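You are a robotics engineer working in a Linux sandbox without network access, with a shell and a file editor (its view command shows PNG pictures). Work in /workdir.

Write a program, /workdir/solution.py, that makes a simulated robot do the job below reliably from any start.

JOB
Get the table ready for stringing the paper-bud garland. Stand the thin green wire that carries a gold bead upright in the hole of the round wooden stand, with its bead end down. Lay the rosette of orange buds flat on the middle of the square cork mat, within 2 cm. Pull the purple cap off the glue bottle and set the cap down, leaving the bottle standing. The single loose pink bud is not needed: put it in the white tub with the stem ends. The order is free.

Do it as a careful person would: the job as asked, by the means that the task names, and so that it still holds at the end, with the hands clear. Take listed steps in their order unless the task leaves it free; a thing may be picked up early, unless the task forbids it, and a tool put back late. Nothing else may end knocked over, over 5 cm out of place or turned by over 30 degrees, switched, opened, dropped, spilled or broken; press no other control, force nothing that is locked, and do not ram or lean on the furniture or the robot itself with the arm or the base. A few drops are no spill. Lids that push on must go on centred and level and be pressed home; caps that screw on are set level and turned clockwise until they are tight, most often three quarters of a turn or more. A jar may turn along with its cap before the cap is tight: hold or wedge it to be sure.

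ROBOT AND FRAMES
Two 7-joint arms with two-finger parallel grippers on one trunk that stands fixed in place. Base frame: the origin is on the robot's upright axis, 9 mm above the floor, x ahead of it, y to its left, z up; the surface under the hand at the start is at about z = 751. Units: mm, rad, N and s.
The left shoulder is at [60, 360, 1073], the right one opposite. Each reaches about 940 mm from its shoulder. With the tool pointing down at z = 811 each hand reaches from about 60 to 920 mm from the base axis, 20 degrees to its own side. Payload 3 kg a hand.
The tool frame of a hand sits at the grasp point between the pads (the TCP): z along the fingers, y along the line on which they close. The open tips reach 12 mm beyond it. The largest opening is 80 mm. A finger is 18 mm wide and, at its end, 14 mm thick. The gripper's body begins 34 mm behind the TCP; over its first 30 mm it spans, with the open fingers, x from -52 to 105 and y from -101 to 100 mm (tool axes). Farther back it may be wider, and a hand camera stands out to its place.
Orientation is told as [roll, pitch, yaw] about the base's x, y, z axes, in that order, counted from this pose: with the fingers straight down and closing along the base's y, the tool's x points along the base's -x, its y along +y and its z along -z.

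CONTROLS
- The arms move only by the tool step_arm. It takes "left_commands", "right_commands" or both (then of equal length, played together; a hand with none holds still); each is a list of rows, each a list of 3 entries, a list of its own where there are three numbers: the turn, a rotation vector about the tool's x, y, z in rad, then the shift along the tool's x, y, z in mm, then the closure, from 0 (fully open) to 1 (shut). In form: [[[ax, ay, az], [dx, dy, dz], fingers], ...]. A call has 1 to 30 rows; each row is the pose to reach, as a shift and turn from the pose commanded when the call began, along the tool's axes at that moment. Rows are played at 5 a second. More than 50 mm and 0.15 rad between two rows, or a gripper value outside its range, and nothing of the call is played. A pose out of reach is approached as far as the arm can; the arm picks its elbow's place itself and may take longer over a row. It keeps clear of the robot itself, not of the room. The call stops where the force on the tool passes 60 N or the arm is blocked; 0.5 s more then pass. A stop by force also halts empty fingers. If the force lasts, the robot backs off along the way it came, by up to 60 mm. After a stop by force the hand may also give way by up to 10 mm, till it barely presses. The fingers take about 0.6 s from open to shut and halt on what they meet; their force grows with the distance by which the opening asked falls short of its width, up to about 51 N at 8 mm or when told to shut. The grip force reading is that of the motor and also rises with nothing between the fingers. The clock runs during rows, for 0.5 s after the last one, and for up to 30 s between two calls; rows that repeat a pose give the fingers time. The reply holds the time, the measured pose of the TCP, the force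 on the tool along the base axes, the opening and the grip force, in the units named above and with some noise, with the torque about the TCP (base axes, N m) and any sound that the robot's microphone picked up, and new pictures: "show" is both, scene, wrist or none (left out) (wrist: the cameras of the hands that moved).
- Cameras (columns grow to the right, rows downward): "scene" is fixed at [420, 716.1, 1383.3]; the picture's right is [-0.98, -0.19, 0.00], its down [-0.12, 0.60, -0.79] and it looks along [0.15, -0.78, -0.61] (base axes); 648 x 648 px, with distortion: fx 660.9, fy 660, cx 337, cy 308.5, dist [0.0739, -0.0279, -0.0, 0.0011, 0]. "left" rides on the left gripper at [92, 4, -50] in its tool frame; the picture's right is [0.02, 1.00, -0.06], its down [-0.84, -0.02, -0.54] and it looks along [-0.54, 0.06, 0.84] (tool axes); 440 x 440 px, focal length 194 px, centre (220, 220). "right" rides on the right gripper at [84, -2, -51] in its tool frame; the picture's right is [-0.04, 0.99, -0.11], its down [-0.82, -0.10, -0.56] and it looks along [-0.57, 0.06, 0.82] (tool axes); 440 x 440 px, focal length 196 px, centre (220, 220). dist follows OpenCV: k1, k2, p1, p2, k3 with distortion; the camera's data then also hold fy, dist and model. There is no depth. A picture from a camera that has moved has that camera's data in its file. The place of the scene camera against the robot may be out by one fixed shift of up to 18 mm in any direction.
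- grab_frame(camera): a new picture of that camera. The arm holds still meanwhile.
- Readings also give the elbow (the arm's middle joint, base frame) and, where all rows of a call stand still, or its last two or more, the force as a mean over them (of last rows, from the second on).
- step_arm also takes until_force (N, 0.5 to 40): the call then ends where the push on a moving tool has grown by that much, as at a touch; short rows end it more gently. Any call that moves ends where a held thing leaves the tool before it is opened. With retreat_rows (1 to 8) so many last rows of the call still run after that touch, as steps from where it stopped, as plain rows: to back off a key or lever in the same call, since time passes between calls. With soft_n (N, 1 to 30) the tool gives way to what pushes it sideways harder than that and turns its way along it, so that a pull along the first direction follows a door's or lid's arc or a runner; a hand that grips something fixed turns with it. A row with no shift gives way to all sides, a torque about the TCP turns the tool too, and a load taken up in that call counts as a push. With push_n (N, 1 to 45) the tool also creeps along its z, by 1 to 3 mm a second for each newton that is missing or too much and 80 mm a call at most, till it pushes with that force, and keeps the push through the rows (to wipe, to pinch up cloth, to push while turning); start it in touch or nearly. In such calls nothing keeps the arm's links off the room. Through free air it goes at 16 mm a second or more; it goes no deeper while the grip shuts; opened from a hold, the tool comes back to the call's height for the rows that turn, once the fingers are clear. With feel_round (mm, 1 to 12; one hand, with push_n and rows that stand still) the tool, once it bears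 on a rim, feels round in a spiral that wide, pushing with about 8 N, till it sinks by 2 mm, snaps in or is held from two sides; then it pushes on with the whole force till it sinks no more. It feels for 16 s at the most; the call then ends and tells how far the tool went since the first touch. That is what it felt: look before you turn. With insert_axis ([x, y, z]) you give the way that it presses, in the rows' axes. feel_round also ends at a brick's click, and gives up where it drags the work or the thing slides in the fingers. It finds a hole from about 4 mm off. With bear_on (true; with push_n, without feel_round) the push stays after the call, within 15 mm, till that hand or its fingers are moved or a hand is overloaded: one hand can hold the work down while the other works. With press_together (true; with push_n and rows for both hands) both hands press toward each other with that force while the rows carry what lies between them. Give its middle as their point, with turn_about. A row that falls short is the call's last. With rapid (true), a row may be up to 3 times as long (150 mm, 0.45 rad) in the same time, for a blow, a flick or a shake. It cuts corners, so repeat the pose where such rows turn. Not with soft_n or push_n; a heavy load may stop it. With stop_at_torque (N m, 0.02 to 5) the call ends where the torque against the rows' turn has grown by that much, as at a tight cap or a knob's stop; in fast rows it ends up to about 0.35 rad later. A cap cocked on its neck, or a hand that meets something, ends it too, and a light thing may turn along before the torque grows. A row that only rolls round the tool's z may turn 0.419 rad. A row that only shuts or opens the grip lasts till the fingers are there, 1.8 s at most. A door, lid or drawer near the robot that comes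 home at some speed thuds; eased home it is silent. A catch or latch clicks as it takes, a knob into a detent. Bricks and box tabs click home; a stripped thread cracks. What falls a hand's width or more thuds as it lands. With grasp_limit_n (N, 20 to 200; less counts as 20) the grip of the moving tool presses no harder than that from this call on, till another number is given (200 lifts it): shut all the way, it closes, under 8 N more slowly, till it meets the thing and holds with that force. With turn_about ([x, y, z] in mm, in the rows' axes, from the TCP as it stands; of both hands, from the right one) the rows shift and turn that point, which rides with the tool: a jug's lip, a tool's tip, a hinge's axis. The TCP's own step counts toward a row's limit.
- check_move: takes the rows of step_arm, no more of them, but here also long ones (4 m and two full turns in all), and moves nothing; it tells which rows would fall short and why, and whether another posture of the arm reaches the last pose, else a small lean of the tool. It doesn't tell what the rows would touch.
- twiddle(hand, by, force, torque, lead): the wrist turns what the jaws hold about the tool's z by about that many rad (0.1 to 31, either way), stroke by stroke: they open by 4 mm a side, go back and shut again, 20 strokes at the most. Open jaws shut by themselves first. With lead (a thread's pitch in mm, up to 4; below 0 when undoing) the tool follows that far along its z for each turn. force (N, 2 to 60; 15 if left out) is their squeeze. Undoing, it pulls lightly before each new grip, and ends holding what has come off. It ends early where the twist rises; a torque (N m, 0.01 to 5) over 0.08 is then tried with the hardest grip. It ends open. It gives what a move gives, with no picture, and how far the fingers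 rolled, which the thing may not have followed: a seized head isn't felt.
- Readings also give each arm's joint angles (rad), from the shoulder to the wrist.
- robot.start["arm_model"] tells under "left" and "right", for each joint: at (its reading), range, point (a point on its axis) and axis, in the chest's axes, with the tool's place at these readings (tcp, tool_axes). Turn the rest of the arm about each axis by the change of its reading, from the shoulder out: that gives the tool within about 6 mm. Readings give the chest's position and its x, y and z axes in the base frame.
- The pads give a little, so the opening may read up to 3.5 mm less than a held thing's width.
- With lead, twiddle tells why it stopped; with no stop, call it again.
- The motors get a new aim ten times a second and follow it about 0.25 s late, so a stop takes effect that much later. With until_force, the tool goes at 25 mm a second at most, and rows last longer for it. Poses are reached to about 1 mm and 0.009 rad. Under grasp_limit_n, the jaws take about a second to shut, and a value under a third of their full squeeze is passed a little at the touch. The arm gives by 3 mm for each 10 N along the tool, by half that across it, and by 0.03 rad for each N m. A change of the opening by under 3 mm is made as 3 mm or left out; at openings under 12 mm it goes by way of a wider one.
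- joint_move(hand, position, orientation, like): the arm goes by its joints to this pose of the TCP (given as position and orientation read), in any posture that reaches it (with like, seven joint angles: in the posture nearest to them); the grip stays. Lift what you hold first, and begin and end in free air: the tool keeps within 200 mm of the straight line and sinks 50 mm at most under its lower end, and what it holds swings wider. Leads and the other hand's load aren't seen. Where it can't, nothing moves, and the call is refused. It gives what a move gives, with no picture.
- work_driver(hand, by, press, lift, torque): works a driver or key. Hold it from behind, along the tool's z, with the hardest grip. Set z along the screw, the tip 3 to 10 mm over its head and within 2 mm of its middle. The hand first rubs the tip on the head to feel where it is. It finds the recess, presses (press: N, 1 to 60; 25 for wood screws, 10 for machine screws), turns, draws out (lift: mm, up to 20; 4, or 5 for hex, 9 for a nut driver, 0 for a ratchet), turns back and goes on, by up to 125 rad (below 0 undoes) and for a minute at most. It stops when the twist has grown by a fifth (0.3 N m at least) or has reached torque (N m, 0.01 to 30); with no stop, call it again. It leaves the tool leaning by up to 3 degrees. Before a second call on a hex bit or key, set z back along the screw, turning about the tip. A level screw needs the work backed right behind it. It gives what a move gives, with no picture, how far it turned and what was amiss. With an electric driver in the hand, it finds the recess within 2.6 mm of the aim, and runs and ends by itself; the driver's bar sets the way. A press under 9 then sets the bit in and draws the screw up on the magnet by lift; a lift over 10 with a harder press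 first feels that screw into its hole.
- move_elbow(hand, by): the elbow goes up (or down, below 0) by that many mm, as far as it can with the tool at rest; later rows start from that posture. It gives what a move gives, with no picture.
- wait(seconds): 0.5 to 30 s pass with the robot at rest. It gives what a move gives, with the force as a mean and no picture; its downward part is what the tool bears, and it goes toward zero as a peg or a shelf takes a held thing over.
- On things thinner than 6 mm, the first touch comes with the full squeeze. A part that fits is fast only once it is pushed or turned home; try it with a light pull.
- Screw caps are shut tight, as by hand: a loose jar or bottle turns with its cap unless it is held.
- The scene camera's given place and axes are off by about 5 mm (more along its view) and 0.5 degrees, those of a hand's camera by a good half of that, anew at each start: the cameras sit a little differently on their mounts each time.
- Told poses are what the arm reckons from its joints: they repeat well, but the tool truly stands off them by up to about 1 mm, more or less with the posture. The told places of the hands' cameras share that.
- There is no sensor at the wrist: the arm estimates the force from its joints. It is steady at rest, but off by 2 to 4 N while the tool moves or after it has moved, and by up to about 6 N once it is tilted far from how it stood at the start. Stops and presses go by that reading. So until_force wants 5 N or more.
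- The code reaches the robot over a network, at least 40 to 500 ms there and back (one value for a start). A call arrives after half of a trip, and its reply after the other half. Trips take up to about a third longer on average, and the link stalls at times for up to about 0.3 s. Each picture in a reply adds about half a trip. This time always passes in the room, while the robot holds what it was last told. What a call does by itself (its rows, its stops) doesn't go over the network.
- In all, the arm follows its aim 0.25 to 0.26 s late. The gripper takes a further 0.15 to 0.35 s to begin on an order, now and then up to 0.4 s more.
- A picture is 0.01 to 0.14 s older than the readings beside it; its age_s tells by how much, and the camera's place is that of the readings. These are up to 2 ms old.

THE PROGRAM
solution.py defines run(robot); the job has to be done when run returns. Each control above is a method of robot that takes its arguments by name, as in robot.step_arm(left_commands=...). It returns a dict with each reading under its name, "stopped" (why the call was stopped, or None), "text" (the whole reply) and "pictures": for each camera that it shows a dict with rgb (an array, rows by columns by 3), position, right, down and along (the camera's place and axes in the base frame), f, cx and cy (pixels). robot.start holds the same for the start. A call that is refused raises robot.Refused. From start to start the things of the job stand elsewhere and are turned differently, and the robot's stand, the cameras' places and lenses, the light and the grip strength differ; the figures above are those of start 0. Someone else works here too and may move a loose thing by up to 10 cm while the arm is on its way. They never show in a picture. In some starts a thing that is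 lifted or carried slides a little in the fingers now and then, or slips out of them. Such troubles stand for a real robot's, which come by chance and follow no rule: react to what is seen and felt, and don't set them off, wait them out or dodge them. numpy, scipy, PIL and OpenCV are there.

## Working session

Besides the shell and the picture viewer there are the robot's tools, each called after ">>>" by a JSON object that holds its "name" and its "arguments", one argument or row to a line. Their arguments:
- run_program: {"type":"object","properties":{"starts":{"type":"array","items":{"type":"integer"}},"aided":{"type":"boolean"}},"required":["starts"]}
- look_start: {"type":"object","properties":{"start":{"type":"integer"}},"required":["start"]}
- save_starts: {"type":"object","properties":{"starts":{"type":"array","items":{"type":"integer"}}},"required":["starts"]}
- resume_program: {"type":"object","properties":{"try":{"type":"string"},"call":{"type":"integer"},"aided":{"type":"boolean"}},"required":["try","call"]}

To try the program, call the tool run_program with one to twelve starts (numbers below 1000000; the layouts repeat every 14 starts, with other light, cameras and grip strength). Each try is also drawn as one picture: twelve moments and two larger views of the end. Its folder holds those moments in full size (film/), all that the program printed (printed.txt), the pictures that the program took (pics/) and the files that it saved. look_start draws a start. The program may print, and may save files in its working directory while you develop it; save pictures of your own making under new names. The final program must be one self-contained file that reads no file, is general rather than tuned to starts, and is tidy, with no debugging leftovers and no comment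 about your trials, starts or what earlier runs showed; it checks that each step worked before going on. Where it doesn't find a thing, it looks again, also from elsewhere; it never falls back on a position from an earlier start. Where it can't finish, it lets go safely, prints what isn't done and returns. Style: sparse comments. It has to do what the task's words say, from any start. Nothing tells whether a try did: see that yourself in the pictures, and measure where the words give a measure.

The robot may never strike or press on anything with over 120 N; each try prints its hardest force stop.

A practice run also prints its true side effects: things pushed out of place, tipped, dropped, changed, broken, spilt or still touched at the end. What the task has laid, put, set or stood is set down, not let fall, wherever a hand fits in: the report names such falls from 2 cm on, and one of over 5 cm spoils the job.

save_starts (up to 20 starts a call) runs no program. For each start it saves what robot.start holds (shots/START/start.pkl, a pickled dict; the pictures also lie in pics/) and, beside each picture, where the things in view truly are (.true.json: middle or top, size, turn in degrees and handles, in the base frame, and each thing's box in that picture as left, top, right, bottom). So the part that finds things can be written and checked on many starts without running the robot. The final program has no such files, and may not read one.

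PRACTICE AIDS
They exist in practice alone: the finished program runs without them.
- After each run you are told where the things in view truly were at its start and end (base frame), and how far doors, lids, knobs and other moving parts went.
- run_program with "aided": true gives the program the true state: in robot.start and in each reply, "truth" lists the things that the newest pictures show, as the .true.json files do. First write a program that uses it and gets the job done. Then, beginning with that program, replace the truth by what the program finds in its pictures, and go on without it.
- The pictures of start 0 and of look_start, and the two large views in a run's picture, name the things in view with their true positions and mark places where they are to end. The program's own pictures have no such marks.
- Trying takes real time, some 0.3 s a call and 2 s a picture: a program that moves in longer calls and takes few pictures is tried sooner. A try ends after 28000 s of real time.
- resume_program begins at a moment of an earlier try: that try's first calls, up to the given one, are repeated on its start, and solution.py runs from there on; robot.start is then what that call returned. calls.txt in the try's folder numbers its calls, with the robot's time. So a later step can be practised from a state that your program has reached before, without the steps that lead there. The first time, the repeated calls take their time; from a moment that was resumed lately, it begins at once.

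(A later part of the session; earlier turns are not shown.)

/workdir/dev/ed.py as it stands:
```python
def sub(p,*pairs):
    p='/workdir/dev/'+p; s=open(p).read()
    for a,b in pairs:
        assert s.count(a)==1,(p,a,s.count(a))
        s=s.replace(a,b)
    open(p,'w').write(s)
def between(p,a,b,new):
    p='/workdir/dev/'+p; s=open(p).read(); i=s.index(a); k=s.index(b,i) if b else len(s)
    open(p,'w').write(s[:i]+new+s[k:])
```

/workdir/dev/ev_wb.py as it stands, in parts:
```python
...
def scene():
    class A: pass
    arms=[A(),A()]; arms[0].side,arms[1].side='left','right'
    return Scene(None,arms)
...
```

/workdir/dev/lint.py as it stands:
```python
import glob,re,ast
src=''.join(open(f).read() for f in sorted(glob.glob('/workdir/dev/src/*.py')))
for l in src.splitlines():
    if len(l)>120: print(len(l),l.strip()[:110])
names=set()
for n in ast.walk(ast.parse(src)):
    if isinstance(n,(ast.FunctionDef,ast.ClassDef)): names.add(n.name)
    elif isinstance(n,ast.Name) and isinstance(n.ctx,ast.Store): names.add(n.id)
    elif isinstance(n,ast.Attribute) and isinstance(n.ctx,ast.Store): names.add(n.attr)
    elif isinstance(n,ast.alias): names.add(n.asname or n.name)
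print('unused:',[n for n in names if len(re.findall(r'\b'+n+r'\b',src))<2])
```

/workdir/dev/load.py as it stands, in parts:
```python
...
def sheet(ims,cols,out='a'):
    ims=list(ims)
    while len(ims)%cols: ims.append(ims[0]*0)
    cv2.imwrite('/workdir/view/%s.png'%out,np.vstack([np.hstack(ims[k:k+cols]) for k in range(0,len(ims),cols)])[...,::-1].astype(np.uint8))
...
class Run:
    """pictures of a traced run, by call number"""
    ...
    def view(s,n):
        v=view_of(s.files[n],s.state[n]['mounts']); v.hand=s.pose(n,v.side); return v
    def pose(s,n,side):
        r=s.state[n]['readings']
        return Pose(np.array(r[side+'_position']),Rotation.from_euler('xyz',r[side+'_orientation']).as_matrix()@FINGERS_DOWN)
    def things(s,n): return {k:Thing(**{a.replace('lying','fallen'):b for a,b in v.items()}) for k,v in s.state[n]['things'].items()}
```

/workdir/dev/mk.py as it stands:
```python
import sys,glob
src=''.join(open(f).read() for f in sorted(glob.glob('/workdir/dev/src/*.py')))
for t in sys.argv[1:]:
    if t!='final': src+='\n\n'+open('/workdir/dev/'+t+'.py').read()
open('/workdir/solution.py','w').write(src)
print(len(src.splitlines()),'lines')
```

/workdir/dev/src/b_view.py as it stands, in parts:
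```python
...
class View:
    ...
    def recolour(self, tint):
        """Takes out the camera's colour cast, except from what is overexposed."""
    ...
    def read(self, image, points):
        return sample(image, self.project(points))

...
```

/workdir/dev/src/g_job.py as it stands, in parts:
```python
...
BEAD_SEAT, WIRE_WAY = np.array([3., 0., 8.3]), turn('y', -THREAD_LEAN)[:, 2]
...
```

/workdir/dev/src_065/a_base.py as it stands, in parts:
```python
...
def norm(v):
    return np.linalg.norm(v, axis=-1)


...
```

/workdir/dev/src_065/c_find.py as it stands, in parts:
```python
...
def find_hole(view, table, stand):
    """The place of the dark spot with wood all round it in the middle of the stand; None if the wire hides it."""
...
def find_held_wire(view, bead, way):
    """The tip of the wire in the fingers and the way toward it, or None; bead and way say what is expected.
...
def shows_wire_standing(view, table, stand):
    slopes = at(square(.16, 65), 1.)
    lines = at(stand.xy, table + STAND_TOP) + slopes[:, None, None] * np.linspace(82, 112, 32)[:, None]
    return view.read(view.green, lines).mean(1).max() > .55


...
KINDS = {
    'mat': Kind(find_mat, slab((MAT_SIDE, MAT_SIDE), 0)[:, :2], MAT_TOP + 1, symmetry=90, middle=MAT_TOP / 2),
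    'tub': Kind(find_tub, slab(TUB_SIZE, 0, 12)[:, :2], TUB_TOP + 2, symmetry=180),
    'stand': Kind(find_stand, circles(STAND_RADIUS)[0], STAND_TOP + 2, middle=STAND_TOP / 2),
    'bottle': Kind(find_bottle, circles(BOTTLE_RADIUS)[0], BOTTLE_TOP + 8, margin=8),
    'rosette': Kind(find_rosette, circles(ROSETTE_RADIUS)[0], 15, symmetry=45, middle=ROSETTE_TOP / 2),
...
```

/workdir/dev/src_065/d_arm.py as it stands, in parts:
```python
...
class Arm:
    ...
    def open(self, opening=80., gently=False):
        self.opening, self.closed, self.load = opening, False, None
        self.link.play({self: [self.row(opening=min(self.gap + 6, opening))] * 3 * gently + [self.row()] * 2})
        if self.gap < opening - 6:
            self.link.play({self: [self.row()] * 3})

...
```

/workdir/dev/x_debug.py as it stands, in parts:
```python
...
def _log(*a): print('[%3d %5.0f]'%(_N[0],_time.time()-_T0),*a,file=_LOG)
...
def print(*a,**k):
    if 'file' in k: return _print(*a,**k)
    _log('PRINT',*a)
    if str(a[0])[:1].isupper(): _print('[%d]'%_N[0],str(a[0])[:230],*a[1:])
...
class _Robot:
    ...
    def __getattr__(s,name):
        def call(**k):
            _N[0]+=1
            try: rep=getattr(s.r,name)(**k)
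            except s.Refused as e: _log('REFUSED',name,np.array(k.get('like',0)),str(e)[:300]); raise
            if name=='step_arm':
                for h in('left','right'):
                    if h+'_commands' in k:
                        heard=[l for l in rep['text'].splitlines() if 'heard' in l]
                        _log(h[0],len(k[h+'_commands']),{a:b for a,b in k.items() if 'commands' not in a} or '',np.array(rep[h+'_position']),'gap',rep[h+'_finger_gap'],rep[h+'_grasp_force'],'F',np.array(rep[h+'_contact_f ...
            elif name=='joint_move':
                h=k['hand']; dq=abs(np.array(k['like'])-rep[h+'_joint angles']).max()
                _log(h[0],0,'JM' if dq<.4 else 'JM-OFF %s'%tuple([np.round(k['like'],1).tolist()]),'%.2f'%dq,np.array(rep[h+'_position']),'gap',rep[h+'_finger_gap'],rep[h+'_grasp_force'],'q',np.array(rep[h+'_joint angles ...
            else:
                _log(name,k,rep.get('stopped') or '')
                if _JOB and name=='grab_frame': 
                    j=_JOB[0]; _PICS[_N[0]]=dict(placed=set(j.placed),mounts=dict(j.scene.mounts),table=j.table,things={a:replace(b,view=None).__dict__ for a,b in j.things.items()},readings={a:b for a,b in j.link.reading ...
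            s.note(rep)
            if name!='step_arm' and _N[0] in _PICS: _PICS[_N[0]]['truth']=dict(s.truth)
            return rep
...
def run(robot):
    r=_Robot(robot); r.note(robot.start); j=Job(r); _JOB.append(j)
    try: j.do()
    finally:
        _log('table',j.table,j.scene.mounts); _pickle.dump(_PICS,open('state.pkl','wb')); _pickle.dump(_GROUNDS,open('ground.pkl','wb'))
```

```bash
cd /workdir && export OMP_NUM_THREADS=1 OPENBLAS_NUM_THREADS=1; (python dev/fake.py 0 26 > /tmp/f1 & python dev/fake.py 26 50 > /tmp/f2; wait); cat /tmp/f1 /tmp/f2 | grep -c OK; cat /tmp/f1 /tmp/f2 | grep -v "^[0-9]* OK" | cut -c1-200; cd dev && python - <<'E'
from ed import *
sub('x_debug.py',("mounts=dict(j.scene.mounts),","mounts=dict(j.scene.mounts),tints=dict(j.scene.tints),"),("_log('table',j.table,j.scene.mounts)","_log('table',j.table,j.scene.mounts,{k:(100*v).round() for k,v in j.scene.tints.items()})"))
sub('load.py',("v.hand=s.pose(n,v.side); return v","v.hand=s.pose(n,v.side); v.recolour(s.state[n].get('tints',{}).get(v.side,np.ones(3))); return v"))
E
cd /workdir; python dev/mk.py final && python dev/lint.py
```

```text
49
40 FAIL 14s 111 calls 26 hops {} 
     7x pull the cap off and set it down: the bottle is out of reach. @uncap/carry_bottle/approach
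2046 lines
unused: ['__getitem__']
```

```bash
cd /workdir && cat > dev/ev_wb2.py <<'E'
"""close looks of traced runs: raw against balanced"""
import sys,re,gc; sys.path.insert(0,'/workdir/dev')
from offline import *
cv2.setNumThreads(1)
TI=pickle.load(open('/workdir/dev/tints.pkl','rb'))
L=[(abs(np.log(t[:,:2])).max(),s,d,t) for s,(d,t) in TI.items() if os.path.exists(d+'/state.pkl') and os.path.basename(d)>='050']
for _,s,d,t in sorted(L,reverse=True,key=lambda x:x[0])[int(sys.argv[1]):24:2]:
    R=Run(os.path.basename(d)); tint={side:np.array([r[0],1,r[1]])*3/(1+r[0]+r[1]) for side,r in zip(('left','right'),t)}; out=[]
    lines=open(d+'/trace.txt').read().splitlines(); lasthole=0
    for l in lines:
        m=re.match(r'\[ *(\d+).*< (locate (\w+)|hole)',l)
        if not m or int(m[1]) not in R.files: continue
        n=int(m[1]); v=R.view(n); st=R.state[n]; K=R.things(n); r=[]
        for tt in (np.ones(3),tint[v.side]):
            v.recolour(tt)
            if m[3]:
                S=[x for x in KINDS[m[3]].finder(v,st['table'],K) if m[3] not in K or norm(x.xy-K[m[3]].xy)<150]; b=max(S,key=lambda x:x.score,default=None); r.append((b.score,b.xy,b.fallen) if b else (0,np.zeros(2),False))
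            else:
                h=find_hole(v,st['table'],K['stand']); w=find_held_wire(v,v.hand.position+v.hand.axes@BEAD_SEAT,v.hand.axes@WIRE_WAY); lasthole=n
                r.append((.5*(h is not None)+.5*bool(w),(h-w[0][:2])*4 if h is not None and w else np.zeros(2),False))
        if abs(r[0][0]-r[1][0])>.25 or r[1][0]<.55 or norm(r[0][1]-r[1][1])>1.5 or r[0][2]!=r[1][2]: out.append('%d %s %.2f>%.2f d%.1f%s'%(n,m[3] or 'hole',r[0][0],r[1][0],norm(r[0][1]-r[1][1]),' F'*(r[0][2]!=r[1][2])))
    ns=[n for n in sorted(R.files) if n>lasthole and 'wire' in R.state[n]['placed']][:1]
    for n in ns:
        v=R.view(n); a=shows_wire_standing(v,R.state[n]['table'],R.things(n)['stand']); v.recolour(tint[v.side]); out.append('up %d>%d'%(a,shows_wire_standing(v,R.state[n]['table'],R.things(n)['stand'])))
    print(s,' | '.join(out),flush=True); gc.collect()
E
export OMP_NUM_THREADS=1 OPENBLAS_NUM_THREADS=1; (python dev/ev_wb2.py 0 & python dev/ev_wb2.py 1; wait) 2>&1 | cut -c1-220
```

```text
155 59 rosette 0.99>0.85 d2.8 | up 1>1
138 30 tub 0.45>0.43 d0.7 | up 1>1
147 30 tub 0.41>0.25 d7.7 | up 1>1
144 66 rosette 1.00>0.89 d2.3 | 148 wire 1.00>1.00 d1.8 | up 1>1
137 up 1>1
151 95 bottle 0.64>0.91 d1.2 | 97 bottle 0.29>0.72 d6.7 | 99 bottle 0.57>0.93 d0.8 | 159 hole 0.50>0.50 d0.0 | up 1>1
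132 30 tub 0.54>0.64 d1.6 | up 1>1
156 110 bottle 0.56>0.68 d1.6 | 272 bottle 0.54>0.61 d1.8 | up 1>1
134 33 tub 0.73>0.48 d1.3 | up 1>1
158 up 1>1
157 30 tub 0.70>0.41 d0.8 | up 1>1
127 114 bottle 0.69>0.71 d1.8 | 172 hole 1.00>1.00 d2.4 | up 1>1
159 up 1>1
143 up 1>1
141 170 hole 0.50>1.00 d106.4 | up 1>1
161 30 tub 0.54>0.34 d0.7 | up 1>1
148 up 1>1
150 up 1>1
140 up 1>1
129 30 tub 0.79>0.54 d0.4 | 95 bottle 0.79>0.78 d1.6 | 175 hole 0.50>0.50 d0.0 | 190 hole 1.00>0.50 d115.6 | 198 hole 0.50>0.50 d0.0 | 238 hole 0.50>0.50 d0.0 | 246 hole 0.50>0.50 d0.0 | 253 hole 0.50>0.50 d0.0 | 258 hol
131 258 hole 0.50>0.50 d0.0 | 266 hole 0.50>0.50 d0.0 | 271 hole 0.50>0.50 d0.0 | 278 hole 0.50>0.50 d0.0 | 283 hole 0.50>0.50 d0.0 | 291 hole 0.50>0.50 d0.0 | 299 hole 0.50>0.50 d0.0 | 306 hole 0.50>0.50 d0.0 | 311 hole
160 up 1>1
126 up 1>1
154 95 bottle 0.55>0.54 d0.1
```

```bash
cd /workdir && cat > dev/t3.py <<'E'
import sys; sys.path.insert(0,'/workdir/dev')
from offline import *
TI=pickle.load(open('/workdir/dev/tints.pkl','rb')); ims=[]
for s,n in((147,30),(157,30),(161,30),(134,33)):
    d,t=TI[s]; R=Run(os.path.basename(d)); v=R.view(n); r=t[int(v.side=='right')]; tint=np.array([r[0],1,r[1]])*3/(1+r[0]+r[1]); print(s,tint,[k for k in sorted(R.files) if n<=k<n+8])
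    ims.append(cv2.resize(v.rgb,(200,200)))
    for tt in(np.ones(3),tint):
        v.recolour(tt); ims.append(cv2.resize(np.dstack([v.solid,v.pale,v.pale])*255,(200,200)))
sheet(ims,6)
E
python dev/t3.py
```

```text
147 [1.   0.99 1.01] [30, 32]
157 [0.97 1.   1.03] [30, 37]
161 [0.99 1.02 0.99] [30, 37]
134 [0.96 0.96 1.08] [33, 40]
```

View /workdir/view/a.png

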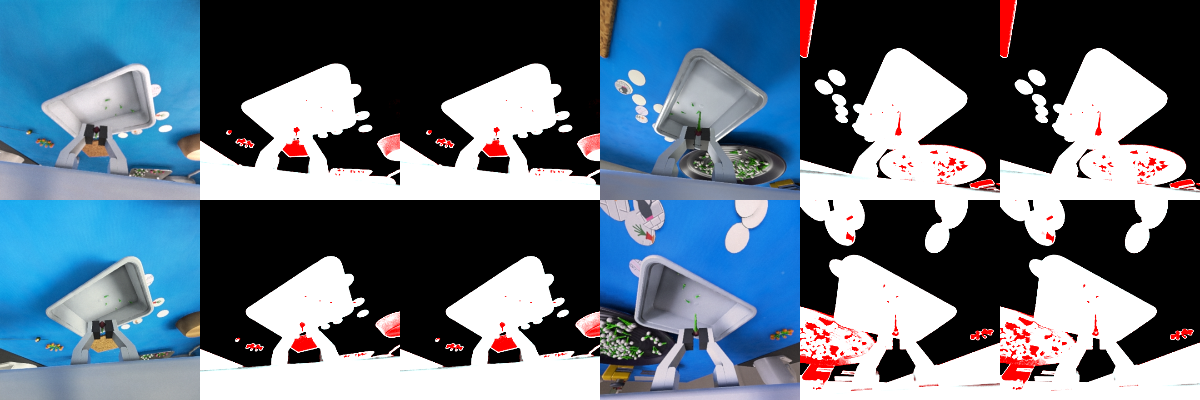

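```bash
cd /workdir && ls dev/src && wc -l solution.py && python dev/lint.py
```

```text
a_base.py
b_view.py
c_find.py
d_arm.py
e_plan.py
f_scene.py
g_job.py
2046 solution.py
unused: ['__getitem__']
```

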